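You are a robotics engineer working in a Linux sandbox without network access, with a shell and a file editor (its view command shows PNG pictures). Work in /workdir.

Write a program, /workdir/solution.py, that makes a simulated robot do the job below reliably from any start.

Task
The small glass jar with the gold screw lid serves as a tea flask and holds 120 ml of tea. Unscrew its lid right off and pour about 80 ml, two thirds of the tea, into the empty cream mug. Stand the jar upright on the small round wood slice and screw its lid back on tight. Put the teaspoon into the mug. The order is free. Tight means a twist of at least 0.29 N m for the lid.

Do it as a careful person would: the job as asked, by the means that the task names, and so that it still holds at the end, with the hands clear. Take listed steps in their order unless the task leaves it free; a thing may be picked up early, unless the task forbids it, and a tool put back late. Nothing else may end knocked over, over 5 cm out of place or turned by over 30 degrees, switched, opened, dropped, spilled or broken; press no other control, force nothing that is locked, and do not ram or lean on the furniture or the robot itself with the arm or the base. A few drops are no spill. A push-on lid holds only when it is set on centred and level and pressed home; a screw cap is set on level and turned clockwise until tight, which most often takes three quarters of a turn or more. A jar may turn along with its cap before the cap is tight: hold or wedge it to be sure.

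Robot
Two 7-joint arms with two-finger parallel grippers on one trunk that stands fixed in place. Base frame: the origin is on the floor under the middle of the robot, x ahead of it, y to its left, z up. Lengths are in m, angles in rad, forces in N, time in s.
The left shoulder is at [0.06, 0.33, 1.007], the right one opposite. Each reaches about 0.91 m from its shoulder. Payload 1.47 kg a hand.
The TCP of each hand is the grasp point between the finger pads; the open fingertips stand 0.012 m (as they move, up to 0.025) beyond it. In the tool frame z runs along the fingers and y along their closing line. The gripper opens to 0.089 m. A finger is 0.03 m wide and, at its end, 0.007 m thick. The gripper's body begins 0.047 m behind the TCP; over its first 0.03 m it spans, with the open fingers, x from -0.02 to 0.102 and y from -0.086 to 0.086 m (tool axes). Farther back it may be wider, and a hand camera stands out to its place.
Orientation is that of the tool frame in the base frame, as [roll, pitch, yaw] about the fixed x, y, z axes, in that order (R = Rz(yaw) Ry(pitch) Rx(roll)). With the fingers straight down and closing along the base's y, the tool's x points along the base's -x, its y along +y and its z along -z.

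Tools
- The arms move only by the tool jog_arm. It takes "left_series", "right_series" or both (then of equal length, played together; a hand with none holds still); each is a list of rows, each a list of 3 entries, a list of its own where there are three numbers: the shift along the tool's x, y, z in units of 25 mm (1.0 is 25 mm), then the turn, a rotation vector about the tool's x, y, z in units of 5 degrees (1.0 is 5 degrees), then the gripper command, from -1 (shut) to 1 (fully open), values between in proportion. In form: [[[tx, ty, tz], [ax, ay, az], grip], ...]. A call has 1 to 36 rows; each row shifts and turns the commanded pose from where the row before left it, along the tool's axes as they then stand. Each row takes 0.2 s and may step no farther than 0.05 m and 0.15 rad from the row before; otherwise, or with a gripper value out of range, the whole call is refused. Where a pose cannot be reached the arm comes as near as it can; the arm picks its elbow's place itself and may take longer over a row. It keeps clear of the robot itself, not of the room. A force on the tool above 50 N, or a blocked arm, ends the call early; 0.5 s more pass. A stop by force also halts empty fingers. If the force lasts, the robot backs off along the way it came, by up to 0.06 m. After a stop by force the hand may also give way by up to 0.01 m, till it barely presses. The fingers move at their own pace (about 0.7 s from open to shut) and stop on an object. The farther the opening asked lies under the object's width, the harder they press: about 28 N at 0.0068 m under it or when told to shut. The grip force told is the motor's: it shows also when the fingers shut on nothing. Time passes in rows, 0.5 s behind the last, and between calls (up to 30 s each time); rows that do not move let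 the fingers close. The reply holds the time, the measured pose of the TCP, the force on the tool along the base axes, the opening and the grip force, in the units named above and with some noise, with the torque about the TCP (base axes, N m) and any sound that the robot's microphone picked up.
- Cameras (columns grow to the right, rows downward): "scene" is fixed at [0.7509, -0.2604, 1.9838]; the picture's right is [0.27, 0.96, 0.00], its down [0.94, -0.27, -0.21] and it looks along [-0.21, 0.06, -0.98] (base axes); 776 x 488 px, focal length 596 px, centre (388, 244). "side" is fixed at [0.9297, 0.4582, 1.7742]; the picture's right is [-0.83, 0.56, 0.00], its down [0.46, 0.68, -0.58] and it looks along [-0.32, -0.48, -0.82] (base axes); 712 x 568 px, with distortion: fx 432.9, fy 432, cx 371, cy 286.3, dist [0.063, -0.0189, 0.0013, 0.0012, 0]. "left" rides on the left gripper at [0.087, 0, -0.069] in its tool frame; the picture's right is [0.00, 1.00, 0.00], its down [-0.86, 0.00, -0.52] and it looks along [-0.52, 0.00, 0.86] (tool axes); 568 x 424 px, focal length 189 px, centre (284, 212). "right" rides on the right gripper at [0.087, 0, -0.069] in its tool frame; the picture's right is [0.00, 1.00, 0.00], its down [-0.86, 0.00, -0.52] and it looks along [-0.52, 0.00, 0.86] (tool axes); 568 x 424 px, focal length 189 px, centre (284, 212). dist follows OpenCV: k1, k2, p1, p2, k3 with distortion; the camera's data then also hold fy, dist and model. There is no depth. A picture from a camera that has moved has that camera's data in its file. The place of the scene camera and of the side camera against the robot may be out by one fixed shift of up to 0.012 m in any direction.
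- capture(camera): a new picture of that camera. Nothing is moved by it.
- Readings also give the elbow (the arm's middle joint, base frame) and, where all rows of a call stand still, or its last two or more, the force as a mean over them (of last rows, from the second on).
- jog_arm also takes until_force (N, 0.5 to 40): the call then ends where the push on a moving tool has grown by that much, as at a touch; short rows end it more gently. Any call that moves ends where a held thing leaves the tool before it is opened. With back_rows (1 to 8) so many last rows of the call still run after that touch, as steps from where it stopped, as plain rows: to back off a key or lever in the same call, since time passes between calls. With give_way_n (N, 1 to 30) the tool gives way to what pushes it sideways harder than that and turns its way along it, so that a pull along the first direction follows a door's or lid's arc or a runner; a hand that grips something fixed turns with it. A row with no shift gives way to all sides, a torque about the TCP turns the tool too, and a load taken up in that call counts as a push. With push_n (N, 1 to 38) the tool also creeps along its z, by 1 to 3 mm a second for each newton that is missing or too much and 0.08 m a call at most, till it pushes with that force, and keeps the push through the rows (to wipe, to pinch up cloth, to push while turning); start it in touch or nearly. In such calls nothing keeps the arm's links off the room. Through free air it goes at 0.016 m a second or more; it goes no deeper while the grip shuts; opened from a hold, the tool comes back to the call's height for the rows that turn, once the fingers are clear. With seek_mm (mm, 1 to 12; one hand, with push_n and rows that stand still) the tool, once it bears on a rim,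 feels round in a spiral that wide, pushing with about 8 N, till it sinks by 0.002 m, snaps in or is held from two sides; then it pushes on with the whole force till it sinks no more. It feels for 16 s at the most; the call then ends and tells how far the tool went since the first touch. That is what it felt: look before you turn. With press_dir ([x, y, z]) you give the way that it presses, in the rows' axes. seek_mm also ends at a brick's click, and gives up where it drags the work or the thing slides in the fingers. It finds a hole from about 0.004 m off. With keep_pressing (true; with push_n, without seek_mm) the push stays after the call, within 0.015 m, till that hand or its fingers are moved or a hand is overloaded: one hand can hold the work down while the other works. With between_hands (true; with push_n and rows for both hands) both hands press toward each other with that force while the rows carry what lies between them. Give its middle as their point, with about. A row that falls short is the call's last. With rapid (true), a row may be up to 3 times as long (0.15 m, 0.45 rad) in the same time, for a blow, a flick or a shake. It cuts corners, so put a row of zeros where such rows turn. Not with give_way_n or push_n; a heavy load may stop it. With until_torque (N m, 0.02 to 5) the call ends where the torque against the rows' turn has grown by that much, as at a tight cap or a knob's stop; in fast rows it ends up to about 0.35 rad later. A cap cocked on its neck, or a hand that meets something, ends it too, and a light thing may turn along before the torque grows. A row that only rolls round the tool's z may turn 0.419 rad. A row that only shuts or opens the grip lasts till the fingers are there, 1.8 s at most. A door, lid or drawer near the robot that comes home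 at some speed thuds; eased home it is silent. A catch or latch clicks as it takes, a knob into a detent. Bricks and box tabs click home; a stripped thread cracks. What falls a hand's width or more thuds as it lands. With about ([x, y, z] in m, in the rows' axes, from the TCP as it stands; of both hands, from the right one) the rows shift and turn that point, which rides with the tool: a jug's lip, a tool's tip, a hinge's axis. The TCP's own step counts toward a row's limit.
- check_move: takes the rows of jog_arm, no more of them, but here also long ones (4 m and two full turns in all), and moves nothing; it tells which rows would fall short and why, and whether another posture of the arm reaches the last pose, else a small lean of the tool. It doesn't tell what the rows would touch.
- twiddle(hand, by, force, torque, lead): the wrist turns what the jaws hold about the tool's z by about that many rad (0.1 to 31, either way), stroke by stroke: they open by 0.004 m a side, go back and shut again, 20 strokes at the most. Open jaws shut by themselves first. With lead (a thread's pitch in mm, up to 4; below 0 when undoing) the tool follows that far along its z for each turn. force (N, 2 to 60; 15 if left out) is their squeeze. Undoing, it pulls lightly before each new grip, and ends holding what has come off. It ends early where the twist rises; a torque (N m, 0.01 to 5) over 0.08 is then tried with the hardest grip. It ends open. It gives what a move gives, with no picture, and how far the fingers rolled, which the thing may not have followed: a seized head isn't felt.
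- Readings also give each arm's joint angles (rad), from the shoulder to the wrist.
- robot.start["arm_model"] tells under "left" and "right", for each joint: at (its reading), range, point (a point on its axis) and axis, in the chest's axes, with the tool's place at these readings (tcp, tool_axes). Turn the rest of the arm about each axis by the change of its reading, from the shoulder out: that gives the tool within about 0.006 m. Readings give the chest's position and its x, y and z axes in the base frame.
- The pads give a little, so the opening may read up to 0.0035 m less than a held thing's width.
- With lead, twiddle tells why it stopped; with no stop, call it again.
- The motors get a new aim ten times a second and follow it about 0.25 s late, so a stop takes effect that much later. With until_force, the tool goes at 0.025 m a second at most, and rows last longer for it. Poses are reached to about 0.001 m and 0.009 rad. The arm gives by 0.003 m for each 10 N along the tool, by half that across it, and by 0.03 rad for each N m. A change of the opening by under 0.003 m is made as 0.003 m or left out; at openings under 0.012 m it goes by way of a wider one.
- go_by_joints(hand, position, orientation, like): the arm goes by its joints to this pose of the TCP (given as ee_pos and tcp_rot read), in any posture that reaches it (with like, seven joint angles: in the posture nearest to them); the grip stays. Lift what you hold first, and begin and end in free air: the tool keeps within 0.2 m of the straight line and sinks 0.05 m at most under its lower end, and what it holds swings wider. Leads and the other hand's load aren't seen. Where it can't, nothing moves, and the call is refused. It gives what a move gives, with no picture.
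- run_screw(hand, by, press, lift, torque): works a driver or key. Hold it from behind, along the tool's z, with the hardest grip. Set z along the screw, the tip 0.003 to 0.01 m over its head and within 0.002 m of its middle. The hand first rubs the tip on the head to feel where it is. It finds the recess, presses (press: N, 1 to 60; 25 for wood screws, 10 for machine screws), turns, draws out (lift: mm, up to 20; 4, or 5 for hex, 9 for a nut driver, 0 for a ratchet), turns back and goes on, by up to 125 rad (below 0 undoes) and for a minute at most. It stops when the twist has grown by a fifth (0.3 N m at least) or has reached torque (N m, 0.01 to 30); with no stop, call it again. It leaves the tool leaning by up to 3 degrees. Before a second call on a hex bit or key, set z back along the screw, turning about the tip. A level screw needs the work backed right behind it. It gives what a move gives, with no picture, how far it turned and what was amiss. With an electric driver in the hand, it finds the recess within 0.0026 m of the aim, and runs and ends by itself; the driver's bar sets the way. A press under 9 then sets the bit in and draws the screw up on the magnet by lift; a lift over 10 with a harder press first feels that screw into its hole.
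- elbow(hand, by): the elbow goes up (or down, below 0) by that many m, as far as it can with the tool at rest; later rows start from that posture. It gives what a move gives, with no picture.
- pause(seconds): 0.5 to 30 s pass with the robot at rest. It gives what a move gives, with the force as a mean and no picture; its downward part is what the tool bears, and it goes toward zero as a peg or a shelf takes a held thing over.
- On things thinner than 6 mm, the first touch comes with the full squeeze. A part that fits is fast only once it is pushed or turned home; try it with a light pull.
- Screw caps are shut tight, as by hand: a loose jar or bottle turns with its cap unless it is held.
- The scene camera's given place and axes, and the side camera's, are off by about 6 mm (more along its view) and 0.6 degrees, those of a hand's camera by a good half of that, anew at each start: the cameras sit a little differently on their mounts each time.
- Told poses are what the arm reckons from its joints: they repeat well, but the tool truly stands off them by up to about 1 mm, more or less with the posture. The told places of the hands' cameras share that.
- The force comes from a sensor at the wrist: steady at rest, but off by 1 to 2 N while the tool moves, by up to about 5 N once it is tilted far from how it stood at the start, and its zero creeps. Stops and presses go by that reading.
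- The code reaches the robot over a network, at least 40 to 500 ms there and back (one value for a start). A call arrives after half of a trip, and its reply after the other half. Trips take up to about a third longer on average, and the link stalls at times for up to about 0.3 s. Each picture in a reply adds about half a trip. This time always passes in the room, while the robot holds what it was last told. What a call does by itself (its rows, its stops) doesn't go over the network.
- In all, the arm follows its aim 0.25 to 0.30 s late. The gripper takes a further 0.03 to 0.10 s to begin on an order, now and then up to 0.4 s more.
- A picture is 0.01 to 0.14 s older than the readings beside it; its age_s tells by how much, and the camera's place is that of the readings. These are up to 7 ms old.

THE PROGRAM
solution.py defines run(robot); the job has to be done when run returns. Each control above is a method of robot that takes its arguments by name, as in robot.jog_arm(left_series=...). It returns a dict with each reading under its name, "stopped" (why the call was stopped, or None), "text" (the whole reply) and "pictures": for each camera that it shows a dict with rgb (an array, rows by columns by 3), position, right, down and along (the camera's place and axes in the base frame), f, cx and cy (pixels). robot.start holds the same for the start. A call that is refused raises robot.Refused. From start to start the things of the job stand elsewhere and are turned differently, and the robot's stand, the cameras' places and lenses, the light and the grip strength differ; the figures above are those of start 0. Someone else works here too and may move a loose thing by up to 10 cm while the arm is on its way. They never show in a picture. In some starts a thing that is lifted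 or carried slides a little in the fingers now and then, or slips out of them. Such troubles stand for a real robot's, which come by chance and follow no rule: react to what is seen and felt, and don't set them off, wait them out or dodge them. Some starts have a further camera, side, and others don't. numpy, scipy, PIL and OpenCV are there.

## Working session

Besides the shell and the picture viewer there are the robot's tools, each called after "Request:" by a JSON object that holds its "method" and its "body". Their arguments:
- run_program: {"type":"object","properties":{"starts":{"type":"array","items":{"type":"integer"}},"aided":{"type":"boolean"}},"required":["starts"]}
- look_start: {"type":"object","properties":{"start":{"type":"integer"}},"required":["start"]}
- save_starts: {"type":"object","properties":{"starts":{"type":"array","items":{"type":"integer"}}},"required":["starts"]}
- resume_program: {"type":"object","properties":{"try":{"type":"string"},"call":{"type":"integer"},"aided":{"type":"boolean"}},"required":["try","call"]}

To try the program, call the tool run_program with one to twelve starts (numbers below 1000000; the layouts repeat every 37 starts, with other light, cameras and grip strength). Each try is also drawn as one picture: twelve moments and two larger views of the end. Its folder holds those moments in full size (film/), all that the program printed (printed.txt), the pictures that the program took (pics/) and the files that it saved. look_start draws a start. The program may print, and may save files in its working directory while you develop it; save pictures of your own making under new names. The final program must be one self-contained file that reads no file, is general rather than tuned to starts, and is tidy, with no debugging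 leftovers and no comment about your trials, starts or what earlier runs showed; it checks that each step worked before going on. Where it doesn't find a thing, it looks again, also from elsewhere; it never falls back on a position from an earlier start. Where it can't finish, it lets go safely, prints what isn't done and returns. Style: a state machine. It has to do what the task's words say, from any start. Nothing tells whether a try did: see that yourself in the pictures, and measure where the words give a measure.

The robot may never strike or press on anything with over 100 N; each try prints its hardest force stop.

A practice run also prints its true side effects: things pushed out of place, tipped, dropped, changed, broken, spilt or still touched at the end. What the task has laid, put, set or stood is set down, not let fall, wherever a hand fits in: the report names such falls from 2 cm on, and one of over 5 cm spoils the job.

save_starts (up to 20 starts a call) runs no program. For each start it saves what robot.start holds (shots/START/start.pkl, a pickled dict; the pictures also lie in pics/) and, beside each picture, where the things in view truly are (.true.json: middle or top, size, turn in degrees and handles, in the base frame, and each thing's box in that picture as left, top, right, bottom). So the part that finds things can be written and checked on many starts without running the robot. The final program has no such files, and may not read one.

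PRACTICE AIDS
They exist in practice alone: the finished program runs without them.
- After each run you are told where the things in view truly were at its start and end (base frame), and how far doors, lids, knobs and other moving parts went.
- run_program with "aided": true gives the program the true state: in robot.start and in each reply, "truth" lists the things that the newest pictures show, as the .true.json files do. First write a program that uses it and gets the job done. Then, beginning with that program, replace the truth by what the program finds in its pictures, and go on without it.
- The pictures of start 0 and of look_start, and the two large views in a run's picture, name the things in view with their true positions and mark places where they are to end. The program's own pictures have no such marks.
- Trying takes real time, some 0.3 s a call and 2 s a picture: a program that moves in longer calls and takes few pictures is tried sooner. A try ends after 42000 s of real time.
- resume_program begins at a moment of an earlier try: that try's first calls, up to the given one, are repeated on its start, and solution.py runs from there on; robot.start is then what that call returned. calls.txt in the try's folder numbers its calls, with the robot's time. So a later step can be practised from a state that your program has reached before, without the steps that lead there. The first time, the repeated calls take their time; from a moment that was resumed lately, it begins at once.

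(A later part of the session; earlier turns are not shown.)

```bash
cd /workdir && cat src/d_jar.py src/e_arm.py
```

```text
# ---------------------------------------------------------------- the jar and its tea

def jar_cells(step=0.0015):
    """Points that fill the jar's inside evenly, and the ml that each stands for."""
    across = np.arange(-0.033, 0.0331, step)
    cells = grid(across, across, np.arange(0, MOUTH_HEIGHT, step)).reshape(-1, 3)
    cells += np.random.default_rng(0).uniform(-step / 2, step / 2, cells.shape)
    wall = np.interp(cells[:, 2], [0.058, 0.071], [JAR_INNER_RADIUS, NECK_INNER_RADIUS])
    return cells[(gap(cells, 0) < wall) & (cells[:, 2] > JAR_FLOOR)], 1e6 * step ** 3


CELLS, CELL_ML = jar_cells()
OUTLINE_FIT = 0.25
LIP, LID_MIDDLE = np.array([MOUTH_RADIUS, 0, MOUTH_HEIGHT]), UP * (LID_TOP - LID_HEIGHT / 2)
JAR_HULL = np.vstack([radius * toward(np.arange(0, 360, 20)) + UP * height
                      for radius, height in ((0.037, -0.003), (0.036, 0.06), (0.029, LID_TOP))])


def tilt_that_keeps(volume):
    """Tilt in degrees at which the jar holds just this many ml."""
    tilts = np.arange(100, 20, -2)
    below_lip = CELLS - [NECK_INNER_RADIUS, 0, MOUTH_HEIGHT]
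    kept = [CELL_ML * np.sum(below_lip @ turn([0, 1, 0], tilt)[2] < 0) for tilt in tilts]
    return np.interp(volume, kept, tilts)


def line_on_wall(view, wall, low, high):
    """Height between low and high at which a stretch of wall (points at its foot) turns lighter, and by how much."""
    heights = np.arange(low, high, 0.00025)
    light = np.exp(view.sample(wall + UP * heights[:, None, None])[..., 0]).mean(1)
    index = np.argmax(light[12:] - light[:-12] + light[9:-3] - light[3:-9])
    return heights[index + 6], np.log(light[index + 12] / light[index])


def tea_in_jar(view, foot):
    """ml in the upright jar, from a level view of its near wall; None if no tea line shows."""
    wall = foot + JAR_INNER_RADIUS * toward(heading_of(view.place - foot) + np.arange(-40, 41, 4))
    level, contrast = line_on_wall(view, wall, 0.028, 0.056)
    return 1e6 * np.pi * JAR_INNER_RADIUS ** 2 * (level - JAR_FLOOR) if contrast > 0.25 else None


def tea_in_mug(view, foot):
    """ml in the mug, from how far under the rim the tea meets its far wall; None if no tea line shows."""
    wall = foot + MUG_INNER_RADIUS * toward(heading_of(foot - view.place) + np.arange(-30, 31, 2))
    level, contrast = line_on_wall(view, wall, 0.002, 0.05)
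    level += MUG_HEIGHT - line_on_wall(view, wall, MUG_HEIGHT - 0.008, MUG_HEIGHT + 0.005)[0]
    return 1e6 * np.pi * MUG_INNER_RADIUS ** 2 * (level - MUG_FLOOR) if contrast > 0.15 else None


def tipped_jar(lip, heading, tilt):
    """Pose of the jar (foot; z along it, x toward its lip) when tipped toward heading with its lip at a point."""
    axes = turn(UP, heading) @ turn([0, 1, 0], tilt)
    return Pose(lip - axes @ LIP, axes)


def lid_grip(foot, heading, lean):
    """Tool pose that has the pads on the lid of an upright jar, just clear of the glass."""
    sine, cosine = np.sin(np.radians(lean)), np.cos(np.radians(lean))
    place = foot + UP * (0.075 + 0.022 * cosine + FINGER_HALF_WIDTH * sine) - 0.012 * sine * toward(heading)
    return Pose(place, tool_axes(heading, lean))


def ring_outline(eye, radius, height, half, arc):
    """Points on the outline of a ring round the jar as seen from eye, and the way out at each (jar axes)."""
    radial = toward(heading_of(eye) + np.arange(-arc, arc + 1, 5))
    core = radius * radial + UP * height
    across = np.cross(core - eye, np.cross(UP, radial))
    outward = np.vstack([across, -across]) / np.tile(np.linalg.norm(across, axis=1), 2)[:, None]
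    return np.vstack([core, core]) + half * outward, outward


def collar_outline(eye):
    return ring_outline(eye, COLLAR_RADIUS - COLLAR_HALF, COLLAR_HEIGHT, COLLAR_HALF, 90)


def mouth_outline(eye):
    return ring_outline(eye, MOUTH_RADIUS - MOUTH_HALF, MOUTH_HEIGHT - MOUTH_HALF, MOUTH_HALF, 175)


def lid_outline(eye):
    """In the axes of a jar that the lid would be tight on."""
    radial = toward(np.arange(0, 360, 6))
    flanks = toward(heading_of(eye) + np.degrees(np.arccos(min(LID_RADIUS / gap(eye, 0), 1))) * np.repeat([-1, 1], 6))
    points = [LID_RADIUS * flanks + np.outer(LID_TOP - np.tile(np.linspace(0.1, 0.9, 6), 2) * LID_HEIGHT, UP)]
    outward = [flanks]
    for face, height in ((UP, LID_TOP), (-UP, LID_TOP - LID_HEIGHT)):
        rim = LID_RADIUS * radial + UP * height
        to_side, to_face = ((eye - rim) * radial).sum(1), (eye - rim) @ face
        normal = np.abs(to_face)[:, None] * radial + np.outer(np.abs(to_side), face)
        points.append(rim[to_side * to_face < 0])
        outward.append((normal / np.hypot(to_side, to_face)[:, None])[to_side * to_face < 0])
    return np.vstack(points), np.vstack(outward)


def fit_jar(view, guess, *outlines):
    """The pose near guess at which the outlines lie on edges in the view, and the share of them that does.

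    Collar and lid show as gold, the glass mouth as a thin dark ring.
    """
    gold = 1 - ramp(view.image[..., 2] - np.maximum(view.image[..., 1] - 0.25, 0), 0.5, 0.02) ** 2
    image = np.dstack([gold, ramp(narrow_peaks(-view.image[..., 0], 0.05 * view.focal), 0.03, 0.4)])
    pivot, lever, stiffness = UP * COLLAR_HEIGHT, 0.03, 0.02

    def model(change):
        """The pose for a change (shift, lever times turn), its outline, and the contrast across that outline."""
        def contrast(shifts, depth):
            inner, outer = (view.sample(pose.points(points + shifts + way * outward), image) for way in (-depth, depth))
            return np.choose(layers, np.moveaxis(inner - outer, -1, 0))

        rotation = Rotation.from_rotvec(np.r_[change[3:] / lever, 0]).as_matrix()
        pose = guess @ Pose(pivot + change[:3] - rotation @ pivot, rotation)
        parts = [outline(pose.inverse().points(view.place)) for outline in outlines]
        layers = np.repeat([outline is mouth_outline for outline in outlines], [len(part[0]) for part in parts])
        points, outward = map(np.vstack, zip(*parts))
        return pose, points, outward, contrast

    def fit_from(pitch):
        change = np.array([0, 0, 0, 0, lever * np.radians(pitch)])
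        contrast = model(change)[-1]
        change[:3] = maximise(lambda shifts, _: contrast(shifts[:, None], 0.0012).sum(1),
                              [0] * 3, [0.016] * 3, 17, 1)[0]
        for reach in (0.004, 0.003, 0.003, 0.002, 0.002, 0.001, 0.001, 0.001):
            pose, points, outward, contrast = model(change)
            offsets = np.linspace(-reach, reach, 21)
            profiles = contrast(offsets[:, None, None] * outward, 0.0005)
            miss = offsets[profiles.argmax(0)]
            weight = ramp(profiles.max(0), 0.08, 0.25) / (1 + (2.5 * miss / reach) ** 4)
            slopes = np.hstack([outward, np.cross(points - pivot, outward)[:, :2] / lever])
            change += np.linalg.solve(slopes.T * weight @ slopes + stiffness * np.eye(5),
                                      slopes.T * weight @ miss - stiffness * change)
        return pose, weight.mean()

    return max(map(fit_from, (0, -6, 6)), key=lambda result: result[1])


def is_seated(lid, jar):
    return np.linalg.norm(lid.place - jar.place) < 0.007


def lid_on_jar(view, jar):
    """How the lid lies on the jar, seated or cocked, as the pose of a jar that it would be tight on; or None."""
    neck = view.sample(jar.points(grid([-0.02], np.linspace(-0.025, 0.025, 11), np.linspace(0.082, 0.1, 10))[0]))
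    if tinted_like(neck, ROUND_TOPS["lid"]).mean() < 0.12:
        return None
    lid, fit = fit_jar(view, jar, lid_outline)
    fits = [(jar.moved(lid.points(LID_MIDDLE) - jar.points(LID_MIDDLE)), fit + 0.15)]
    for heading in range(0, 360, 45):
        axes, middle = turn(toward(heading + 90), 20), LID_MIDDLE + 0.007 * (toward(heading) + UP)
        fits.append(fit_jar(view, jar @ Pose(middle - axes @ LID_MIDDLE, axes), lid_outline))
    lid = max(fits, key=lambda result: result[1])[0]
    return lid if np.linalg.norm(lid.points(LID_MIDDLE) - jar.points(LID_MIDDLE)) < 0.018 else None


# ---------------------------------------------------------------- one arm

# The jar held by its lid is "jar"; held by its body it is "glass".
LOAD_WIDTHS = {"jar": (0.045, 0.0615), "lid": (0.054, 0.0615), "glass": (0.06, 0.071), "spoon": (0.0008, 0.03)}


class Arm:
    """Kinematics, motion, gripper and camera of one arm. readings is shared and kept up to date by both."""

    def __init__(self, robot, hand, readings):
        self.robot, self.hand, self.readings = robot, hand, readings
        model, chest = robot.start["arm_model"][hand], np.array(robot.start["chest position"])
        self.zero, self.limits = np.array(model["at"]), np.array(model["range"]).T + [[0.05], [-0.05]]
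        self.pivots, self.joint_axes = chest + model["point"], np.array([unit(axis) for axis in model["axis"]])
        self.zero_pose = Pose(chest + model["tcp"], Rotation.from_matrix(np.transpose(model["tool_axes"])).as_matrix())
        self.shoulder, self.side = self.pivots[0], np.sign(self.pivots[0][1])
        self.mount = self.pose.inverse().points(robot.start["pictures"][hand]["position"])
        self.asked_opening, self.load = FULL_OPENING, None

    @property
    def pose(self):
        return Pose(self.reading("ee_pos"), Rotation.from_euler("xyz", self.reading("tcp_rot")).as_matrix())

    @property
    def width(self):
        return float(self.reading("grip_width"))

    def reading(self, name):
        return np.array(self.readings[f"{self.hand}_{name}"])

    def heading_to(self, point):
        return heading_of(point - self.shoulder)

    def kinematics(self, joints):
        """Tool pose and Jacobian; turns are weighted by a lever of 0.3 m."""
        chain, pivots, axes = Pose(np.zeros(3), np.eye(3)), [], []
        turns = Rotation.from_rotvec(self.joint_axes * (joints - self.zero)[:, None]).as_matrix()
        for pivot, axis, rotation in zip(self.pivots, self.joint_axes, turns):
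            pivots.append(chain.points(pivot))
            axes.append(chain.axes @ axis)
            chain = chain @ Pose(pivot - rotation @ pivot, rotation)
        pose = chain @ self.zero_pose
        return pose, np.hstack([np.cross(axes, pose.place - pivots), 0.3 * np.array(axes)]).T

    def solve(self, pose, joints, weights=1.0):
        """Joint angles near the given ones that reach pose, and how freely the arm moves there (0: out of reach)."""
        for _ in range(30):
            now, jacobian = self.kinematics(joints)
            shift, rotation = now.way_to(pose)
            error = np.r_[shift, 0.3 * rotation]
            if np.linalg.norm(error) < 3e-4:
                return joints, np.linalg.svd(jacobian, compute_uv=False)[-1]
            jacobian = jacobian * weights
            change = weights * (jacobian.T @ np.linalg.solve(jacobian @ jacobian.T + 1e-4 * np.eye(6), error))
            joints = np.clip(joints + change * min(1, 0.4 / np.abs(change).max()), *self.limits)
        return joints, 0.0

    def posture(self, pose, *onward):
        """An elbow-up posture for pose from which the onward poses are within easy reach, or None."""
        heading = self.heading_to(pose.place - 0.3 * pose.axes[:, 2])
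        roll = wrapped(heading_of(pose.axes[:, 1]) + 90 - heading)
        sense = np.sign(self.joint_axes[0][2])
        for wrist in (np.clip(roll, -150, 150), -150 * np.sign(roll))[:1 + (abs(roll) > 120)]:
            seed = np.array([sense * np.radians(heading), 0.5, 0, 1.5, 0, 0.8, -sense * np.radians(wrist)])
            joints, freedom = self.solve(pose, seed, np.array([1, 1, 0.1, 1, 1, 1, 1]))
            if freedom > 0.04 and all(self.solve(other, joints)[1] > 0.04 for other in onward):
                return joints
        return None

    def can_follow(self, poses):
        """Whether the arm can be led through poses from where it stands, with no joint whipping round."""
        joints = self.reading("joint angles")
        for pose in steps_along(self.pose, poses, 0.01, 0.03):
            before, (joints, freedom) = joints, self.solve(pose, joints)
            if freedom == 0 or np.abs(joints - before).max() > 0.2:
                return False
        return True

    def check_load(self):
        if self.load and not self.holding:
            lost, self.load = self.load, None
            raise Trouble(f"the {lost} has slipped out of the {self.hand} hand")

    def call(self, control, **arguments):
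        """Use a control of the robot, making sure before and after that the hand still has its load."""
        self.check_load()
        reply = control(**arguments)
        self.readings.update(reply)
        self.check_load()
        return reply

    def jog(self, rows, **options):
        """Play rows. Tells whether a touch, twist or search that was asked for ended them."""
        grip = float(2 * self.asked_opening / FULL_OPENING - 1)
        series = [[(shift / 0.025).tolist(), (np.degrees(spin) / 5).tolist(), grip] for shift, spin in rows]
        for first in range(0, len(series), 36):
            options[f"{self.hand}_series"] = series[first:first + 36]
            stopped = self.call(self.robot.jog_arm, **options)["stopped"]
            if stopped and ("asked" in stopped or "seek_mm" in options):
                return True
            if stopped:
                raise Trouble(stopped)
        return False

    def move(self, *poses, step=0.025, step_angle=0.12, **options):
        """Lead the tool through poses, and make sure that it arrives unless a touch or twist stops it."""
        path = [self.pose, *steps_along(self.pose, poses, step, step_angle)]
        touched = self.jog([np.array(a.way_to(b)) @ a.axes for a, b in zip(path, path[1:])], **options)
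        if not touched and not self.is_at(poses[-1], 0.015, 0.08):
            raise Trouble(f"the {self.hand} hand fell short")
        return touched

    def is_at(self, pose, distance, angle):
        shift, rotation = self.pose.way_to(pose)
        return np.linalg.norm(shift) < distance and np.linalg.norm(rotation) < angle

    def settle(self, *poses, **options):
        """Like move, but also takes out what error is left."""
        touched = self.move(*poses, **options)
        if not touched and not self.is_at(poses[-1], 0.0008, 0.008):
            self.move(poses[-1])
        return touched

    def travel(self, pose, *onward):
        """Go through free air to pose, in a posture that suits the onward poses."""
        joints = self.posture(pose, *onward)
        if joints is None:
            raise Trouble(f"a place is out of the {self.hand} hand's reach")
        try:
            self.call(self.robot.go_by_joints, hand=self.hand, position=pose.place.tolist(), like=joints.tolist(),
                      orientation=Rotation.from_matrix(pose.axes).as_euler("xyz").tolist())
        except self.robot.Refused:
            if not self.can_follow([pose]):
                raise
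            self.move(pose)
        if self.readings["stopped"] or not self.is_at(pose, 0.015, 0.08):
            raise Trouble(self.readings["stopped"] or f"the {self.hand} hand fell short")

    def grip(self, opening):
        """Set the fingers. They first ease off a wide load, which might cling to a pad and be dragged along."""
        easing = self.width + np.array([0.0035, 0.007]) if self.holding not in (None, "spoon") else []
        self.load = None
        for self.asked_opening in [*easing, opening]:
            self.jog(np.zeros((1, 2, 3)))

    def grasp(self, load):
        self.grip(0)
        self.load = load
        if not self.holding:
            self.load = None
            raise Trouble(f"the {self.hand} hand has missed the {load}")

    @property
    def holding(self):
        """The load, while the fingers are still shut on something of its width."""
        narrowest, widest = LOAD_WIDTHS.get(self.load, (0, 0))
        return self.load if narrowest < self.width < widest else None

    def look(self):
        picture = self.robot.capture(camera=self.hand)["pictures"][self.hand]
        return View(picture, self.pose, self.width, self.mount)
```

```bash
cd /workdir && sed -n 1,390p src/f_job.py
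```

```text
# ---------------------------------------------------------------- the job

GOALS = {"pour": "pouring two thirds of the tea into the mug", "close": "screwing the lid back on tight",
         "stand": "standing the jar on the wood slice", "spoon": "putting the teaspoon into the mug"}
TRIES = 8  # troubles after which a goal is given up
TEA, SERVING, SERVING_MARGIN = 120.0, 80.0, 6.0  # ml
TEA_LAG = 8.5  # ml more than the tilt alone keeps back are still in the jar when the stream has thinned out
STATION = np.array([0.68, 0.18, 0.93])  # the jar's foot while both hands work on it; y is toward the lid hand
BODY_GRIP_HEIGHT, BODY_GRIP_LEAN, CARRYING_TILT = 0.026, 96, 25
LIFT = 0.14  # carries the jar over the mug
TRAVEL_HEIGHT = 0.96
STROKE = 155  # degrees that the lid hand can roll either way
SNUG_TWIST, TIGHT_TWIST, FULL_TWIST = 0.15, 0.35, 0.47  # N m
CENTRED = 0.012  # how far the jar may be off the middle of what is under it
AROUND_LID, AROUND_SPOON = 0.076, 0.022  # openings
HEADING_OFFSETS = np.array([0, 20, -20, 40, -40, 60, -60, 80, -80])
POUR_ROLLS = np.array([0, 20, -20, 32, -32, 45, -45])
LOOKOUTS = [[(0.56, 0.15), (0.56, 0.42)], [(0.70, 0.13), (0.72, 0.33), (0.66, 0.55), (0.45, 0.36)]]


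class Places(dict):
    def __missing__(self, name):
        raise Trouble(f"the {name} has not been found")


class Job:
    """Each state is a method that returns the next state. A state that meets trouble leads to recover."""

    def __init__(self, robot):
        readings = dict(robot.start)
        self.robot, self.arms = robot, [Arm(robot, hand, readings) for hand in HANDS]
        self.lid_arm, self.pour_arm = self.arms
        self.places, self.desk_map = Places(), None
        self.spoon_heading = self.handle_heading = self.pour_heading = self.pour_roll = self.lean = 0.0
        self.jar_in_hand = self.grip_on_lid = self.grip_on_spoon = self.spoon_rest = None
        self.tea, self.pours, self.lid_off = TEA, 0, False
        self.goal, self.done, self.troubles = "pour", {"close"}, Counter()

    @property
    def carrier(self):
        return next((arm for arm in (self.lid_arm, self.pour_arm) if arm.holding), None)

    # ------------------------------------------------------------ looking

    def nearest_arm(self, point):
        return min(self.arms, key=lambda arm: gap(point, arm.shoulder))

    @staticmethod
    def go_to_lookout(arm, spot=LOOKOUTS[0][-1]):
        arm.travel(Pose(np.array([spot[0], arm.side * spot[1], 1.0]), tool_axes(0, 35)))

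    @staticmethod
    def look_down_at(arm, point):
        heading = arm.heading_to(point)
        reach = np.clip(gap(point, arm.shoulder) - 0.085, 0.4, 0.8)
        place = at_height(arm.shoulder + reach * toward(heading), TRAVEL_HEIGHT)
        arm.travel(Pose(place, tool_axes(heading, 30 if reach < 0.7 else 37)))
        return arm.look()

    def note(self, name, sighting):
        self.places[name] = sighting.place
        if name == "spoon":
            self.spoon_heading = sighting.heading

    def refresh(self, name, view, leeway=0.02):
        """Take a thing's place from a closer view, and return how far that lies from the one held so far."""
        before = self.places[name]
        sighting = sight([view], name, before, 0.12)
        if sighting.fit < SURE_FIT[name]:
            sighting = sight([view], name, before, 0.01)
        if sighting.fit < LIKELY_FIT:
            raise Trouble(f"the {name} is not where it was")
        self.note(name, sighting)
        if gap(sighting.place, before) > leeway:
            raise Trouble(f"the {name} has moved")
        return sighting.place - before

    def check_still_covered(self, name, view):
        """A thing that should be hidden under the jar must not show anywhere else."""
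        sighting = sight([view], name, self.places[name], 0.12)
        if sighting.fit > SURE_FIT[name] and gap(sighting.place, self.places[name]) > CENTRED:
            self.note(name, sighting)
            raise Trouble(f"the {name} has moved")

    def pick_out(self, name, views, arms):
        """A sure sighting or None. Doubtful matches, near the last known place or anywhere, get a closer look."""
        candidates = [sight(views, name)]
        if name in self.places:
            candidates += [sight(views, name, at_height(self.places[name], DESK), 0.12)]
        for sighting in candidates:
            if LIKELY_FIT < sighting.fit < SURE_FIT[name] + 0.08:
                arm = min(arms, key=lambda each: gap(sighting.place, each.shoulder))
                views.append(self.look_down_at(arm, sighting.place))
                self.go_to_lookout(arm)
                sighting = sight(views[-1:], name, sighting.place, 0.05)
            if sighting.fit > SURE_FIT[name]:
                return sighting
        return None

    def search(self, names, arms):
        """Look over the desk, from more places if need be, and note where things are. Returns the views."""
        views, missing = [], list(names)
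        for spots in LOOKOUTS:
            for arm, spot in itertools.product(arms, spots):
                self.go_to_lookout(arm, spot)
                views.append(arm.look())
            for name in list(missing):
                sighting = self.pick_out(name, views, arms)
                if sighting:
                    self.note(name, sighting)
                    missing.remove(name)
            if not missing:
                break
        for name in missing:
            self.places.pop(name, None)
        return views

    def see_jar(self, guess, *outlines):
        """The pour hand's view with the jar blanked out, and the pose that these outlines show in it."""
        view = self.pour_arm.look()
        pose, fit = fit_jar(view, guess, *outlines)
        if fit < OUTLINE_FIT:
            raise Trouble("the jar is not to be seen between the hands")
        view.hide((view.tool.inverse() @ pose).points(JAR_HULL))
        return view, pose

    def watch_jar(self):
        """See how the jar sits in the pour hand, where it may have slid."""
        view, jar = self.see_jar(self.held_jar(), collar_outline, mouth_outline if self.lid_off else lid_outline)
        self.jar_in_hand = self.pour_arm.pose.inverse() @ jar
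        return view

    def look_past_jar(self):
        view = self.carrier.look()
        view.hide(lid_grip(np.zeros(3), 0, self.lean).inverse().points(JAR_HULL))
        return view

    # ------------------------------------------------------------ planning

    def room(self, pose, opening, with_jar=False, hollow=0.0):
        """How far a hand at pose stays from the mug, its handle and, if asked, the jar."""
        points, mug = pose.points(hand_points(opening)), self.places["mug"]
        rooms = [clearance(points, mug, MUG_RADIUS, MUG_HEIGHT, hollow)]
        rooms += [clearance(points, mug + out * toward(self.handle_heading), 0.01, MUG_HEIGHT - 0.01)
                  for out in (0.05, 0.068)]
        if with_jar and "jar" in self.places:
            rooms.append(clearance(points, self.places["jar"], JAR_RADIUS, LID_TOP + SLICE_HEIGHT))
        return min(rooms)

    def lid_grips(self, arm, *feet):
        """The least lean that serves for the jar at all these places, and the grip at each; None if there is none."""
        def grip_at(foot, lean, room):
            headings = arm.heading_to(foot) + np.roll(HEADING_OFFSETS, -self.troubles[self.goal])
            grips = (lid_grip(foot, heading, lean) for heading in headings)
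            return next((grip for grip in grips if self.room(grip, AROUND_LID) > room
                         and arm.posture(grip.moved(UP * LIFT), grip) is not None), None)

        for room, lean in itertools.product((0.015, 0.005), range(0, 51, 5)):
            grips = [grip_at(foot, lean, room) for foot in feet]
            if all(grips):
                return lean, grips
        return None

    def carrying_grip(self, foot):
        """The grip for the carried jar at foot, with the lean that it is held at; None if there is none."""
        arm = self.carrier
        grips = [lid_grip(foot, heading, self.lean) for heading in arm.heading_to(foot) + HEADING_OFFSETS]
        return next((grip for room, grip in itertools.product((0.015, 0.004), grips)
                     if self.room(grip, AROUND_LID) > room and arm.can_follow([grip.moved(UP * LIFT), grip])), None)

    def free_spot(self, radius, *arms):
        """The place nearest to these arms with bare desk all round and room for the hand."""
        points, bare = self.desk_map
        for name, size in (("mug", 0.1), ("slice", 0.04), ("spoon", 0.07), ("jar", 0.07)):
            if name in self.places:
                bare = np.minimum(bare, gap(points, self.places[name]) - size)
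        points = points[bare > radius]
        if not len(points):
            raise Trouble("there is no free place on the desk")
        return points[np.argmin(np.max([gap(points, arm.shoulder) for arm in arms], axis=0))]

    def spot_for_both(self):
        return self.free_spot(0.055, *self.arms)

    def share_out_hands(self):
        """The pour hand has to reach the mug; the lid hand had best reach both jar and slice."""
        def cost(pair):
            lid_arm, pour_arm = pair
            stretch = gap(self.places["mug"], pour_arm.shoulder)
            feet = [self.places[name] for name in ("jar", "slice") if name in self.places]
            relays = sum(self.lid_grips(lid_arm, foot) is None for foot in feet)
            return relays + stretch * (1 if stretch < 0.85 else 100)

        self.lid_arm, self.pour_arm = min(itertools.permutations(self.arms), key=cost)

    def station(self, tilt=0.0):
        foot = STATION * [1, self.lid_arm.side, 1]
        return Pose(foot, turn(UP, self.pour_arm.heading_to(foot)) @ turn([0, 1, 0], tilt))

    def station_grip(self, foot):
        """The lid hand's leaning grip at the station, turned to keep clear of the other hand's camera."""
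        heading = self.pour_arm.heading_to(foot) - self.lid_arm.side * (80 + 0.8 * self.lean)
        return lid_grip(foot, heading, self.lean)

    def body_grip(self, back=0.0):
        """The pour hand's grip at the station, or a pose short of it. Far back it points down, to spare the wrist."""
        rise, lean = (0.02, 68) if back > 0.1 else (0, BODY_GRIP_LEAN)
        return self.station() @ Pose(np.array([-back, 0, BODY_GRIP_HEIGHT + rise]), tool_axes(0, lean))

    def held_jar(self):
        return self.pour_arm.pose @ self.jar_in_hand

    def pour_grip(self, jar):
        return jar @ self.jar_in_hand.inverse()

    def pouring(self, tilt, back=0.0):
        """The pour hand's pose with the jar's lip over the mug, as low as the jar's side allows.

        The first trickle clings to the glass, so the lip starts beyond the mug's middle.
        Rolling the hand round to the jar's side takes it to a far mug.
        """
        height = MUG_HEIGHT + np.interp(tilt, [25, 50, 60, 70, 80, 90], [0.11, 0.068, 0.05, 0.037, 0.028, 0.021])
        beyond = np.interp(tilt, [66, 78], [0.01, 0.001]) - back
        lip = self.places["mug"] + UP * height + beyond * toward(self.pour_heading)
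        jar = tipped_jar(lip, self.pour_heading, tilt)
        return self.pour_grip(Pose(jar.place, jar.axes @ turn(UP, self.pour_roll)))

    @staticmethod
    def above(arm, pose):
        """Clear over a pose near the desk; drawn in where the arm is near the end of its reach."""
        drawn_in = np.clip(gap(pose.place, arm.shoulder) - 0.65, 0, 0.035)
        return pose.raised_to(TRAVEL_HEIGHT - 0.02).moved(-drawn_in * toward(arm.heading_to(pose.place)))

    # ------------------------------------------------------------ states: getting the jar

    def calibrate(self):
        for arm in self.arms:
            arm.grip(FULL_OPENING)
            views = [arm.look()]
            self.go_to_lookout(arm)
            arm.mount = arm.mount + mount_error(views + [arm.look()])
        return self.survey

    def survey(self):
        slice_before = self.places.get("slice")
        names = ["mug", "spoon"] + ["jar"] * (not self.lid_off) + ["slice"] * ("stand" not in self.done)
        views = self.search(names, self.arms)
        self.desk_map = bare_desk(views)
        wood, jar = self.places.get("slice", slice_before), self.places.get("jar")
        apart = np.inf if wood is None or jar is None else gap(jar, wood)
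        if apart < SLICE_RADIUS + 2 * JAR_RADIUS:
            self.places.update(slice=wood, jar=jar + UP * SLICE_HEIGHT * (apart < SLICE_RADIUS))
        if apart > CENTRED:
            self.done.discard("stand")
        arm = self.nearest_arm(self.places["mug"])
        view = self.look_down_at(arm, self.places["mug"])
        self.go_to_lookout(arm)
        self.refresh("mug", view)
        self.handle_heading = handle_heading(views + [view, view], self.places["mug"])
        if "spoon" not in self.places and spoon_in_mug(view, self.places["mug"]) > IN_MUG_FIT:
            self.done.add("spoon")
        return self.decide

    def take_jar(self):
        """Lift the jar by its lid. Where the hand that needs it can't reach it, the other one passes it on."""
        jar = self.places["jar"]
        if self.goal == "stand":
            arm, onward = self.nearest_arm(self.places["slice"]), [self.places["slice"]]
        else:
            self.share_out_hands()
            arm, onward = self.lid_arm, []
        plan, after = self.lid_grips(arm, jar, *onward), self.decide
        if plan is None:
            arm = self.nearest_arm(jar)
            plan, after = self.lid_grips(arm, jar, self.spot_for_both()), self.pass_jar_on
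        if plan is None:
            raise Trouble("the jar is out of reach")
        self.lean, grip = plan[0], plan[1][0]
        arm.travel(grip.moved(UP * LIFT), grip)
        grip = grip.moved(self.refresh("jar", arm.look()))
        arm.move(grip.moved(UP * 0.03))
        grip = grip.moved(self.refresh("jar", arm.look(), 0.012))
        arm.grip(AROUND_LID)
        arm.move(grip.moved(UP * 0.02))
        self.close_on_lid(arm, grip, "jar")
        arm.move(grip.moved(UP * LIFT), step=0.015)
        del self.places["jar"]
        return after

    def hand_over(self):
        """Show the jar to the pour hand's camera at the level of the tea, then pass it into that hand."""
        arm, station = self.pour_arm, self.station()
        shown = station.moved(UP * 0.055)
        self.lid_arm.settle(self.station_grip(shown.place))
        arm.travel(self.body_grip(0.12))
        arm.move(self.body_grip(0.07), self.body_grip(0.045))
        view, jar = self.see_jar(shown, collar_outline, lid_outline)
        near_collar = np.array([-COLLAR_RADIUS, 0, COLLAR_HEIGHT])
        ray = jar.points(near_collar) - view.place
        foot = view.place + ray * gap(shown.points(near_collar), view.place) / gap(ray, 0) - shown.axes @ near_collar
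        self.tea = tea_in_jar(view, foot) or TEA
        aside = shown.inverse().points(jar.points(UP * BODY_GRIP_HEIGHT))[1]
        self.lid_arm.settle(self.station_grip(station.points([0, -aside, shown.place[2] - foot[2]])))
        arm.settle(self.body_grip(), step=0.015)
        arm.grasp("glass")
        self.jar_in_hand = arm.pose.inverse() @ station
        return self.unscrew

    # ------------------------------------------------------------ states: the lid

    def roll_of(self, pose):
        """Degrees by which the lid hand is turned anticlockwise from the middle of its range."""
        return wrapped(heading_of(pose.axes[:, 1]) + 90 - self.lid_arm.heading_to(pose.place))

    def rolled(self, place, roll):
        """Poses that take the lid hand upright to place and round to roll, the way that its wrist can go."""
        now = self.lid_arm.pose
        stages = zip(np.linspace(now.place, place, 4), np.linspace(self.roll_of(now), roll, 4))
        return [Pose(at, tool_axes(self.lid_arm.heading_to(at) + angle)) for at, angle in stages][1:]

    def release_lid(self, roll):
        """Let go of the lid and turn to a new roll over it."""
        arm = self.lid_arm
        over = self.held_jar().points(UP * LID_TOP) + UP * 0.032
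        arm.grip(FULL_OPENING)
        arm.move(arm.pose.raised_to(over[2]))
        arm.move(*self.rolled(over, roll), step_angle=0.14)

    def grip_lid(self, lid):
        """Take the lid squarely from above. Its pose is that of a jar that it would be tight on."""
        arm = self.lid_arm
        heading = heading_of((lid.inverse() @ arm.pose).axes[:, 0])
        self.grip_on_lid = lid_grip(UP * 0.002, heading, 0)
        grip = lid @ self.grip_on_lid
        arm.move(grip.moved(0.02 * lid.axes[:, 2]), step=0.01)
        self.close_on_lid(arm, grip, "lid")

    @staticmethod
    def close_on_lid(arm, grip, load):
        if arm.settle(grip, step=0.005, until_force=6):
            raise Trouble("the fingers met something beside the lid")
        arm.grasp(load)

    def level_jar(self):
        self.watch_jar()
        self.pour_arm.settle(self.pour_grip(self.station()))

    def pull_at_lid(self):
        """A light pull: a lid that is not on its thread comes off."""
        arm, seat = self.lid_arm, self.lid_arm.pose
        self.lid_off = True
        self.lid_off = not arm.move(seat.moved(UP * 0.03), step=0.003, until_force=7)

    def unscrew(self):
        arm = self.lid_arm
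        self.release_lid(-STROKE)
        self.level_jar()
        self.grip_lid(self.held_jar())
        self.done.discard("close")
        arm.move(*self.rolled(arm.pose.place + UP * 0.003, STROKE), step_angle=0.14)
        seat = self.pour_arm.pose.inverse() @ arm.pose
        self.pull_at_lid()
        if not self.lid_off:
            raise Trouble("the lid is still on its thread")
        self.watch_jar()
        self.grip_on_lid = self.jar_in_hand.inverse() @ seat
        return self.decide

    def park_lid_hand(self):
        arm = self.lid_arm
        arm.move(Pose(self.station().place + [0, 0.24 * arm.side, 0.13], arm.pose.axes))

    def set_lid_on(self):
        arm = self.lid_arm
        self.return_to_station()
        self.level_jar()
        seat = self.held_jar() @ self.grip_on_lid
        arm.move(*self.rolled(seat.place + UP * 0.03, self.roll_of(seat)), seat.moved(UP * 0.03))
        arm.settle(seat.moved(UP * 0.02))
        arm.move(seat.moved(-UP * 0.015), step=0.002, until_force=4)
        if (self.held_jar() @ self.grip_on_lid).way_to(arm.pose)[0][2] > 0.0015:
            arm.jog(np.zeros((3, 2, 3)), push_n=6, seek_mm=6)
        self.lid_off = False
        return self.tighten

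    def screw_down(self):
        """Turn the lid clockwise till it is snug, then on in small steps. Returns the greatest twist that was felt."""
        arm, clockwise = self.lid_arm, np.radians([[0, 0, 0], [0, 0, 4]])
        at_rest, twists = arm.reading("wrist_torque")[2], [0]
        if arm.jog([clockwise] * 72, push_n=5, until_torque=SNUG_TWIST):
```

```bash
cd /workdir && sed -n 390,760p src/f_job.py
```

```text
        if arm.jog([clockwise] * 72, push_n=5, until_torque=SNUG_TWIST):
            for _ in np.arange(-STROKE, self.roll_of(arm.pose), 4):
                arm.jog([clockwise])
                twists.append(arm.reading("wrist_torque")[2] - at_rest)
                if twists[-1] > FULL_TWIST:
                    break
        return max(twists)

    def tighten(self):
        twist = 0
        for _ in range(3):
            self.release_lid(STROKE)
            lid = lid_on_jar(self.pour_arm.look(), self.held_jar())
            if lid is None:
                self.lid_off = True
                raise Trouble("the lid is not on the jar")
            self.grip_lid(lid)
            if not is_seated(lid, self.held_jar()):
                break
            twist = self.screw_down()
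            if twist > TIGHT_TWIST:
                break
        self.pull_at_lid()
        if self.lid_off or twist < TIGHT_TWIST:
            raise Trouble("the lid has not caught its thread" if self.lid_off else "the lid does not get tight")
        print(f"The lid is on with a twist of {twist:.2f} N m.")
        self.done.add("close")
        return self.decide

    def fetch_lid(self):
        """Find a lid that has slipped away: back on the jar, or on the desk."""
        arm = self.lid_arm
        arm.grip(FULL_OPENING)
        self.park_lid_hand()
        self.return_to_station()
        lid = lid_on_jar(self.pour_arm.look(), self.held_jar())
        if lid:
            arm.move(*self.rolled(lid.points(UP * LID_TOP) + UP * 0.04, 0))
            self.grip_lid(lid)
            self.pull_at_lid()
            return self.decide
        aside = at_height(self.pour_arm.shoulder + [0.7, 0, 0], 1.0)
        self.pour_arm.move(self.pour_grip(tipped_jar(aside, 0, CARRYING_TILT)), step=0.02, step_angle=0.07)
        self.search(["lid"], [arm])
        sunk = UP * (LID_TOP - LID_HEIGHT)
        plan = self.lid_grips(arm, self.places["lid"] - sunk)
        if plan is None:
            raise Trouble("the lid is out of reach")
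        self.lean, grip = plan[0], plan[1][0]
        arm.travel(self.above(arm, grip), grip)
        grip = grip.moved(self.refresh("lid", arm.look()))
        arm.asked_opening = AROUND_LID
        arm.settle(grip.moved(UP * 0.03))
        arm.move(grip.moved(UP * 0.003), step=0.003, until_force=4)
        arm.grasp("lid")
        arm.move(self.above(arm, grip), step=0.015)
        self.go_to_lookout(arm)
        self.grip_on_lid = self.station().inverse() @ self.station_grip(self.station().place + UP * 0.005)
        self.park_lid_hand()
        return self.decide

    # ------------------------------------------------------------ states: the tea

    def lift_open_jar(self):
        """Bring the jar to its carrying tilt, clear over the mug."""
        jar = self.held_jar()
        lip = np.maximum(jar.points(LIP), [-1, -1, TRAVEL_HEIGHT])
        carried = tipped_jar(lip, heading_of(jar.axes[:, 1]) - 90, CARRYING_TILT)
        self.pour_arm.move(self.pour_grip(carried), step=0.02, step_angle=0.08)

    def return_to_station(self):
        if gap(self.held_jar().place, self.station().place) > 0.03:
            self.lift_open_jar()
            self.pour_arm.move(self.pour_grip(self.station(CARRYING_TILT)), step=0.02, step_angle=0.07)
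        self.pour_arm.move(self.pour_grip(self.station()), step_angle=0.08)

    def approach_mug(self):
        arm, back = self.pour_arm, 0.1 + 0.02 * self.troubles["pour"]
        self.park_lid_hand()
        self.lift_open_jar()
        for self.pour_roll, offset in itertools.product(arm.side * POUR_ROLLS, 0.75 * HEADING_OFFSETS):
            self.pour_heading = arm.heading_to(self.places["mug"]) + offset - 1.5 * self.pour_roll
            way = [self.pouring(CARRYING_TILT, back), self.pouring(42, back), self.pouring(50), self.pouring(88)]
            if (arm.posture(way[-1]) is not None
                    and arm.can_follow(way + way[::-1] + [self.pour_grip(self.station(CARRYING_TILT))])):
                arm.move(*way[:2], step=0.02, step_angle=0.07)
                self.refresh("mug", self.watch_jar())
                return self.pour
        raise Trouble("the mug is out of the pour hand's reach")

    def pour(self):
        """Tip the jar as far as leaves a third in it, then gauge the tea in the mug; pour again if it is short."""
        arm, serving = self.pour_arm, (SERVING + self.tea * SERVING / TEA) / 2
        brink = tilt_that_keeps(self.tea) - 12
        steepest = tilt_that_keeps(self.tea - serving - TEA_LAG - 3 * min(self.pours, 2))
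        arm.settle(self.pouring(brink), step=0.012, step_angle=0.05)
        self.check_still_covered("mug", self.watch_jar())
        tilts = np.r_[np.linspace(brink, steepest - 9, 5), steepest - np.array([6, 3] + [0] * 16),
                      np.arange(steepest - 8, 50, -8)]
        self.pours += 1
        arm.move(*map(self.pouring, tilts), step=0.04, step_angle=0.145)
        arm.move(self.pouring(58, 0.088), step=0.02)
        view = self.watch_jar()
        self.refresh("mug", view)
        poured = tea_in_mug(view, self.places["mug"]) or 0
        print(f"The mug holds about {poured:.0f} ml of the jar's {self.tea:.0f} ml.")
        if poured < serving - SERVING_MARGIN and self.pours < 3:
            return self.pour
        if abs(poured - serving) < 2 * SERVING_MARGIN:
            self.done.add("pour")
        else:
            self.troubles["pour"] = TRIES
        return self.decide

    # ------------------------------------------------------------ states: putting the jar down

    def take_back(self):
        """Pass the jar back to the lid hand, leaning as its next place needs."""
        arm = self.lid_arm
        plan = self.lid_grips(arm, self.places["slice"]) if "slice" in self.places else None
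        self.lean = (plan or self.lid_grips(arm, self.spot_for_both()) or [0])[0]
        self.return_to_station()
        self.release_lid(0)
        self.level_jar()
        grip = self.station_grip(self.held_jar().place)
        arm.move(grip.moved(UP * 0.025), step_angle=0.14)
        self.close_on_lid(arm, grip, "jar")
        if not self.lid_off and "close" not in self.done:
            self.pull_at_lid()
            if self.lid_off:
                arm.load = "lid"
                raise Trouble("the lid does not bear the jar")
        self.withdraw(self.pour_arm)
        return self.decide

    def set_jar_down(self, grip, foot):
        """Lower the jar till it stands, let go (anew if it follows a finger), and see that it stands at foot."""
        arm = self.carrier
        if not arm.move(grip.moved(-UP * 0.02), step=0.002, until_force=4):
            raise Trouble("nothing bears the jar")
        self.places["jar"] = foot
        held_at = sight([arm.look()], "jar", foot, 0.02).place
        arm.grip(AROUND_LID)
        for _ in range(2):
            if self.lid_off or gap(sight([arm.look()], "jar", foot, 0.02).place, held_at) < 0.005:
                break
            arm.grasp("jar")
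            arm.grip(AROUND_LID)
        arm.move(grip.moved(UP * (LIFT - SLICE_HEIGHT)))
        arm.grip(FULL_OPENING)
        view = self.look_down_at(arm, foot)
        self.go_to_lookout(arm)
        if not self.lid_off:
            self.refresh("jar", view, CENTRED)
        return view

    def pass_jar_on(self):
        foot = self.spot_for_both()
        grip = self.carrying_grip(foot)
        if grip is None:
            return self.let_go
        self.carrier.move(grip.moved(UP * LIFT), grip.moved(UP * 0.025))
        self.set_jar_down(grip, foot)
        return self.decide

    def stand_jar(self):
        arm = self.carrier
        grip = self.carrying_grip(self.places["slice"]) if "slice" in self.places else None
        if grip is None:
            return self.pass_jar_on
        back = 0.1 + 0.02 * self.troubles["stand"]
        arm.move(grip.moved(UP * LIFT - back * np.cross(UP, grip.axes[:, 1])))
        grip = grip.moved(self.refresh("slice", self.look_past_jar()))
        arm.settle(grip.moved(UP * LIFT), grip.moved(UP * (SLICE_HEIGHT + 0.025)))
        self.check_still_covered("slice", self.look_past_jar())
        view = self.set_jar_down(grip.moved(UP * SLICE_HEIGHT), self.places["slice"] + UP * SLICE_HEIGHT)
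        view.hide(view.tool.inverse().points(self.places["jar"] + JAR_HULL))
        self.check_still_covered("slice", view)
        self.done.add("stand")
        return self.decide

    # ------------------------------------------------------------ states: the spoon

    def spoon_pose(self):
        return Pose(self.places["spoon"], turn(UP, self.spoon_heading))

    def spoon_grips(self, arm, spoon, for_mug):
        """The grips (in the spoon's axes) that an arm can take, best first. Only some of them suit the mug."""
        headings, rolls = ((180,), (0, 6, -6)) if for_mug else ((180, 0), range(-24, 25, 6))
        options = itertools.product(headings, (0, 8, 16, 24, 32, -10, -20), rolls)
        for heading, lean, roll in sorted(options, key=lambda option: abs(option[1]) + 3 * abs(option[2])):
            axes = turn([1, 0, 0], roll) @ tool_axes(heading, lean)
            lowest = FINGER_HALF_WIDTH * abs(axes[2, 0]) + 0.01 * abs(axes[2, 1])
            grip = Pose([-0.021 if for_mug else -0.005, 0, lowest] - finger_reach(AROUND_SPOON) * axes[:, 2], axes)
            if self.can_reach_down(arm, spoon @ grip):
                yield grip

    def can_reach_down(self, arm, pose):
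        return (self.room(pose, AROUND_SPOON, with_jar=True) > 0.006
                and arm.posture(self.above(arm, pose), pose.moved(UP * 0.05), pose) is not None)

    def handy_place(self, arm, grip):
        """The tool pose that lays the spoon ready for a hand that reaches the mug; None if there is none."""
        taker = arm if gap(self.places["mug"], arm.shoulder) < 0.8 else self.nearest_arm(self.places["mug"])
        spot = self.free_spot(0.08, arm, taker)
        headings = taker.heading_to(spot) + 180 + np.array(sorted(range(-160, 181, 20), key=abs))
        spoons = (Pose(spot, turn(UP, heading)) for heading in headings)
        return next((spoon @ grip for spoon in spoons if self.can_reach_down(arm, spoon @ grip)
                     and any(self.spoon_grips(taker, spoon, for_mug=True))), None)

    def spoon_release(self, arm, grip):
        """The tool pose that has the spoon deepest in the mug, slanting as it will lean, and one over it; or None."""
        mug = self.places["mug"]
        for drop, off, slant in itertools.product(np.arange(0.006, 0.04, 0.003), (0, 25, -25, 50, -50), (26, 21, 16)):
            heading = arm.heading_to(mug) + off
            axes = turn(UP, heading + 180) @ turn([0, 1, 0], 90 - slant)
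            tip = mug - 0.022 * toward(heading) + UP * (MUG_FLOOR + drop)
            pose = Pose(tip - axes @ SPOON_TIP, axes) @ grip
            over = pose.moved(UP * (MUG_HEIGHT + 0.03) + 0.015 * toward(heading))
            if self.room(pose, 0.014, True, MUG_INNER_RADIUS) > 0.004 and arm.posture(over, pose) is not None:
                return pose, over
        return None

    def spoon_plan(self):
        """An arm, its grip and, if that grip can't take the spoon into the mug, where to lay it for a better one."""
        arms = sorted(self.arms, key=lambda each: gap(self.places["spoon"], each.shoulder))
        for arm in arms:
            for grip in self.spoon_grips(arm, self.spoon_pose(), for_mug=True):
                if self.spoon_release(arm, grip):
                    return arm, grip, None
        for grip in self.spoon_grips(arms[0], self.spoon_pose(), for_mug=False):
            handy = self.handy_place(arms[0], grip)
            if handy:
                return arms[0], grip, handy
        raise Trouble("the spoon can't be reached")

    def take_spoon(self):
        arm, self.grip_on_spoon, handy = self.spoon_plan()
        pose = self.spoon_pose() @ self.grip_on_spoon
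        arm.travel(self.above(arm, pose), pose)
        self.refresh("spoon", arm.look())
        pose = self.spoon_pose() @ self.grip_on_spoon
        arm.asked_opening = AROUND_SPOON
        arm.settle(pose.moved(UP * 0.05), pose.moved(UP * 0.02))
        on_desk = arm.move(pose.moved(-UP * 0.006), step=0.0015, until_force=3)
        arm.move(arm.pose.moved(UP * 0.0005) if on_desk else pose)
        self.spoon_rest = handy or pose
        arm.grasp("spoon")
        arm.move(pose.moved(UP * 0.05), self.above(arm, pose), step=0.015)
        return self.lay_spoon_down if handy else self.put_spoon_in

    def lay_spoon_down(self):
        arm, pose = self.carrier, self.spoon_rest
        self.troubles["spoon"] += 1
        arm.travel(self.above(arm, pose), pose)
        arm.move(pose.moved(UP * 0.05), pose.moved(UP * 0.02))
        arm.move(pose.moved(-UP * 0.004), step=0.002, until_force=3)
        self.withdraw(arm)
        return self.survey

    def put_spoon_in(self):
        arm = self.carrier
        self.refresh("mug", self.look_down_at(arm, self.places["mug"]), 0.15)
        release = self.spoon_release(arm, self.grip_on_spoon)
        if release is None:
            raise Trouble("the mug is out of reach with the spoon")
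        pose, over = release
        arm.travel(over, pose)
        if arm.move(pose, step=0.005, until_force=3) and not arm.is_at(pose, 0.025, 0.1):
            raise Trouble("the spoon met something on its way into the mug")
        arm.grip(0.018)
        out = -0.04 * pose.axes[:, 2]
        arm.move(arm.pose.moved(out + UP * 0.01), over.moved(out), step=0.01)
        arm.grip(FULL_OPENING)
        view = self.look_down_at(arm, self.places["mug"])
        self.go_to_lookout(arm)
        if spoon_in_mug(view, self.places["mug"]) < IN_MUG_FIT:
            raise Trouble("the spoon is not to be seen in the mug")
        self.done.add("spoon")
        return self.decide

    # ------------------------------------------------------------ states: choosing, recovering and ending

    def withdraw(self, arm):
        """Open a hand, take it clear of what is near, and park it."""
        pose = arm.pose
        arm.grip(min(arm.width + 0.02, FULL_OPENING))
        if pose.place[2] < TRAVEL_HEIGHT - 0.04:
            out = pose.moved(-0.06 * pose.axes[:, 2])
            arm.move(out, self.above(arm, out), step=0.015)
        elif pose.axes[2, 2] > -0.2:
            arm.move(self.body_grip(0.07), self.body_grip(0.12))
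        arm.grip(FULL_OPENING)
        self.go_to_lookout(arm)

    def let_go(self):
        """Set down on a free place what a hand can't take any further."""
        arm = self.carrier
        if arm.holding == "spoon":
            return self.lay_spoon_down
        if self.pour_arm.holding == "glass" and not (self.lid_off and arm.holding == "lid"):
            self.return_to_station()
            self.release_lid(0)
            self.park_lid_hand()
            arm = self.pour_arm
        spot = self.free_spot(0.042, arm)
        lean = np.degrees(np.arccos(-arm.pose.axes[2, 2]))
        over = Pose(at_height(spot, 0.99), tool_axes(arm.heading_to(spot), min(lean, 84)))
        arm.move(over, step=0.02, step_angle=0.08)
        if not arm.move(over.raised_to(DESK), step=0.005, until_force=4):
            raise Trouble(f"nothing bears the {arm.load}")
        self.withdraw(arm)
        return self.decide if self.carrier or not self.goal else self.survey

    def recover(self):
        """Get the hands into free air; with both of them empty, look at everything anew."""
        if self.pour_arm.holding == "glass":
            return self.decide
        for arm in (self.pour_arm, self.lid_arm):
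            if not arm.holding:
                self.withdraw(arm)
            elif arm.pose.place[2] < TRAVEL_HEIGHT - 0.04:
                arm.move(arm.pose.moved(UP * 0.04), self.above(arm, arm.pose).raised_to(0.985))
        return self.decide if self.carrier else self.survey

    def next_step(self):
        """The state that leads on toward the present goal from what the hands hold, or None if there is none."""
        held = self.carrier and self.carrier.holding
        if self.pour_arm.holding == "glass" and self.goal != "spoon":
            if self.goal == "stand":
                return self.let_go if self.lid_off and held == "lid" else self.take_back
            if self.lid_off and held != "lid" and self.troubles[self.goal] < TRIES // 2:
                return self.fetch_lid
            if self.goal == "pour":
                return self.approach_mug if self.lid_off else self.unscrew
            if self.lid_off:
                return self.set_lid_on if held == "lid" else None
            return self.tighten
        if self.goal == "spoon":
            return {None: self.take_spoon, "spoon": self.lay_spoon_down}.get(held, self.let_go)
        if held == "jar":
            if self.goal == "stand":
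                return self.stand_jar
            return self.hand_over if self.carrier is self.lid_arm else self.pass_jar_on
        return self.take_jar if "close" in self.done else None

    def decide(self):
        for self.goal in GOALS:
            if self.goal not in self.done and self.troubles[self.goal] < TRIES and self.next_step():
                return self.next_step()
        self.goal = None
        return self.let_go if self.carrier else None

    def run(self):
        state = self.calibrate
        while state and self.troubles[None] < TRIES:
            try:
                state = state()
            except (Trouble, self.robot.Refused) as trouble:
                print(f"Trouble in {state.__name__}: {trouble}")
                self.troubles[self.goal] += 1
                state = self.recover if self.troubles[self.goal] <= TRIES else self.decide
        undone = [text for goal, text in GOALS.items() if goal not in self.done]
        print(f"Not done: {'; '.join(undone)}." if undone else "The job is done.")


def run(robot):
    Job(robot).run()
```

```bash
cd /workdir && ls runs/027_start215 runs/027_start215/film runs/027_start215/pics | head -120; cat runs/027_start215/printed.txt; cut -c1-220 runs/027_start215/calls.txt | head -50
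```

```text
runs/027_start215:
calls.txt
film
film.png
pics
printed.txt
solution.py

runs/027_start215/film:
00_0s.png
01_40s.png
02_75s.png
03_130s.png
04_186s.png
05_260s.png
06_361s.png
07_503s.png
08_659s.png
09_816s.png
10_953s.png
11_1068s.png

runs/027_start215/pics:
000_left.json
000_left.png
000_right.json
000_right.png
000_scene.json
000_scene.png
000_side.json
000_side.png
002_left.json
002_left.png
004_left.json
004_left.png
007_right.json
007_right.png
009_right.json
009_right.png
012_left.json
012_left.png
014_left.json
014_left.png
017_right.json
017_right.png
019_right.json
019_right.png
022_right.json
022_right.png
026_right.json
026_right.png
028_right.json
028_right.png
044_left.json
044_left.png
047_left.json
047_left.png
049_right.json
049_right.png
052_right.json
052_right.png
055_left.json
055_left.png
059_left.json
059_left.png
061_left.json
061_left.png
064_left.json
064_left.png
066_left.json
066_left.png
069_right.json
069_right.png
071_right.json
071_right.png
073_right.json
073_right.png
076_right.json
076_right.png
078_right.json
078_right.png
089_left.json
089_left.png
092_left.json
092_left.png
094_right.json
094_right.png
096_right.json
096_right.png
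099_left.json
099_left.png
101_left.json
101_left.png
103_left.json
103_left.png
106_left.json
106_left.png
108_right.json
108_right.png
110_right.json
110_right.png
113_right.json
113_right.png
115_right.json
115_right.png
117_right.json
117_right.png
128_left.json
128_left.png
130_left.json
130_left.png
132_right.json
132_right.png
135_right.json
135_right.png
137_left.json
137_left.png
140_left.json
140_left.png
142_left.json
Trouble in take_jar: the jar has slipped out of the right hand
Trouble in take_jar: the jar has not been found
Trouble in take_jar: the jar has not been found
Trouble in take_jar: the jar has not been found
Trouble in take_jar: the jar has not been found
Trouble in take_jar: the jar has not been found
Trouble in take_jar: the jar has not been found
Trouble in take_jar: the jar has not been found
Trouble in take_jar: the jar has not been found
Trouble in take_jar: the jar has not been found
Trouble in take_jar: the jar has not been found
Trouble in take_jar: the jar has not been found
Trouble in take_jar: the jar has not been found
Trouble in take_jar: the jar has not been found
Trouble in take_jar: the jar has not been found
Trouble in take_jar: the jar has not been found
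Trouble in take_spoon: the spoon has slipped out of the left hand
Trouble in put_spoon_in: the spoon is not to be seen in the mug
Not done: pouring two thirds of the tea into the mug; standing the jar on the wood slice.
1 0.9 s jog_arm
2 1.1 s capture
3 4.4 s go_by_joints
4 4.6 s capture
5 5.8 s jog_arm
6 6.0 s capture
7 9.2 s go_by_joints
8 9.4 s capture
9 12.0 s go_by_joints
10 12.2 s capture
11 14.7 s go_by_joints
12 14.9 s capture
13 17.3 s go_by_joints
14 17.5 s capture
15 20.0 s go_by_joints
16 20.2 s capture
17 25.2 s go_by_joints
18 25.4 s capture
19 28.1 s go_by_joints
20 33.6 s go_by_joints
21 33.8 s capture
22 35.7 s jog_arm
23 35.9 s capture
24 37.2 s jog_arm
25 38.3 s jog_arm
26 39.8 s jog_arm
27 41.9 s jog_arm
28 44.0 s jog_arm
29 44.9 s jog_arm
30 45.8 s jog_arm
31 46.8 s go_by_joints
32 48.1 s jog_arm
33 49.7 s jog_arm
34 51.8 s go_by_joints
35 54.3 s go_by_joints
36 54.5 s capture
37 56.9 s go_by_joints
38 57.1 s capture
39 59.6 s go_by_joints
40 59.8 s capture
41 63.0 s go_by_joints
42 63.2 s capture
43 69.3 s go_by_joints
44 69.5 s capture
45 71.9 s go_by_joints
46 75.4 s go_by_joints
47 75.7 s capture
48 77.6 s go_by_joints
49 77.8 s capture
50 80.5 s go_by_joints
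```

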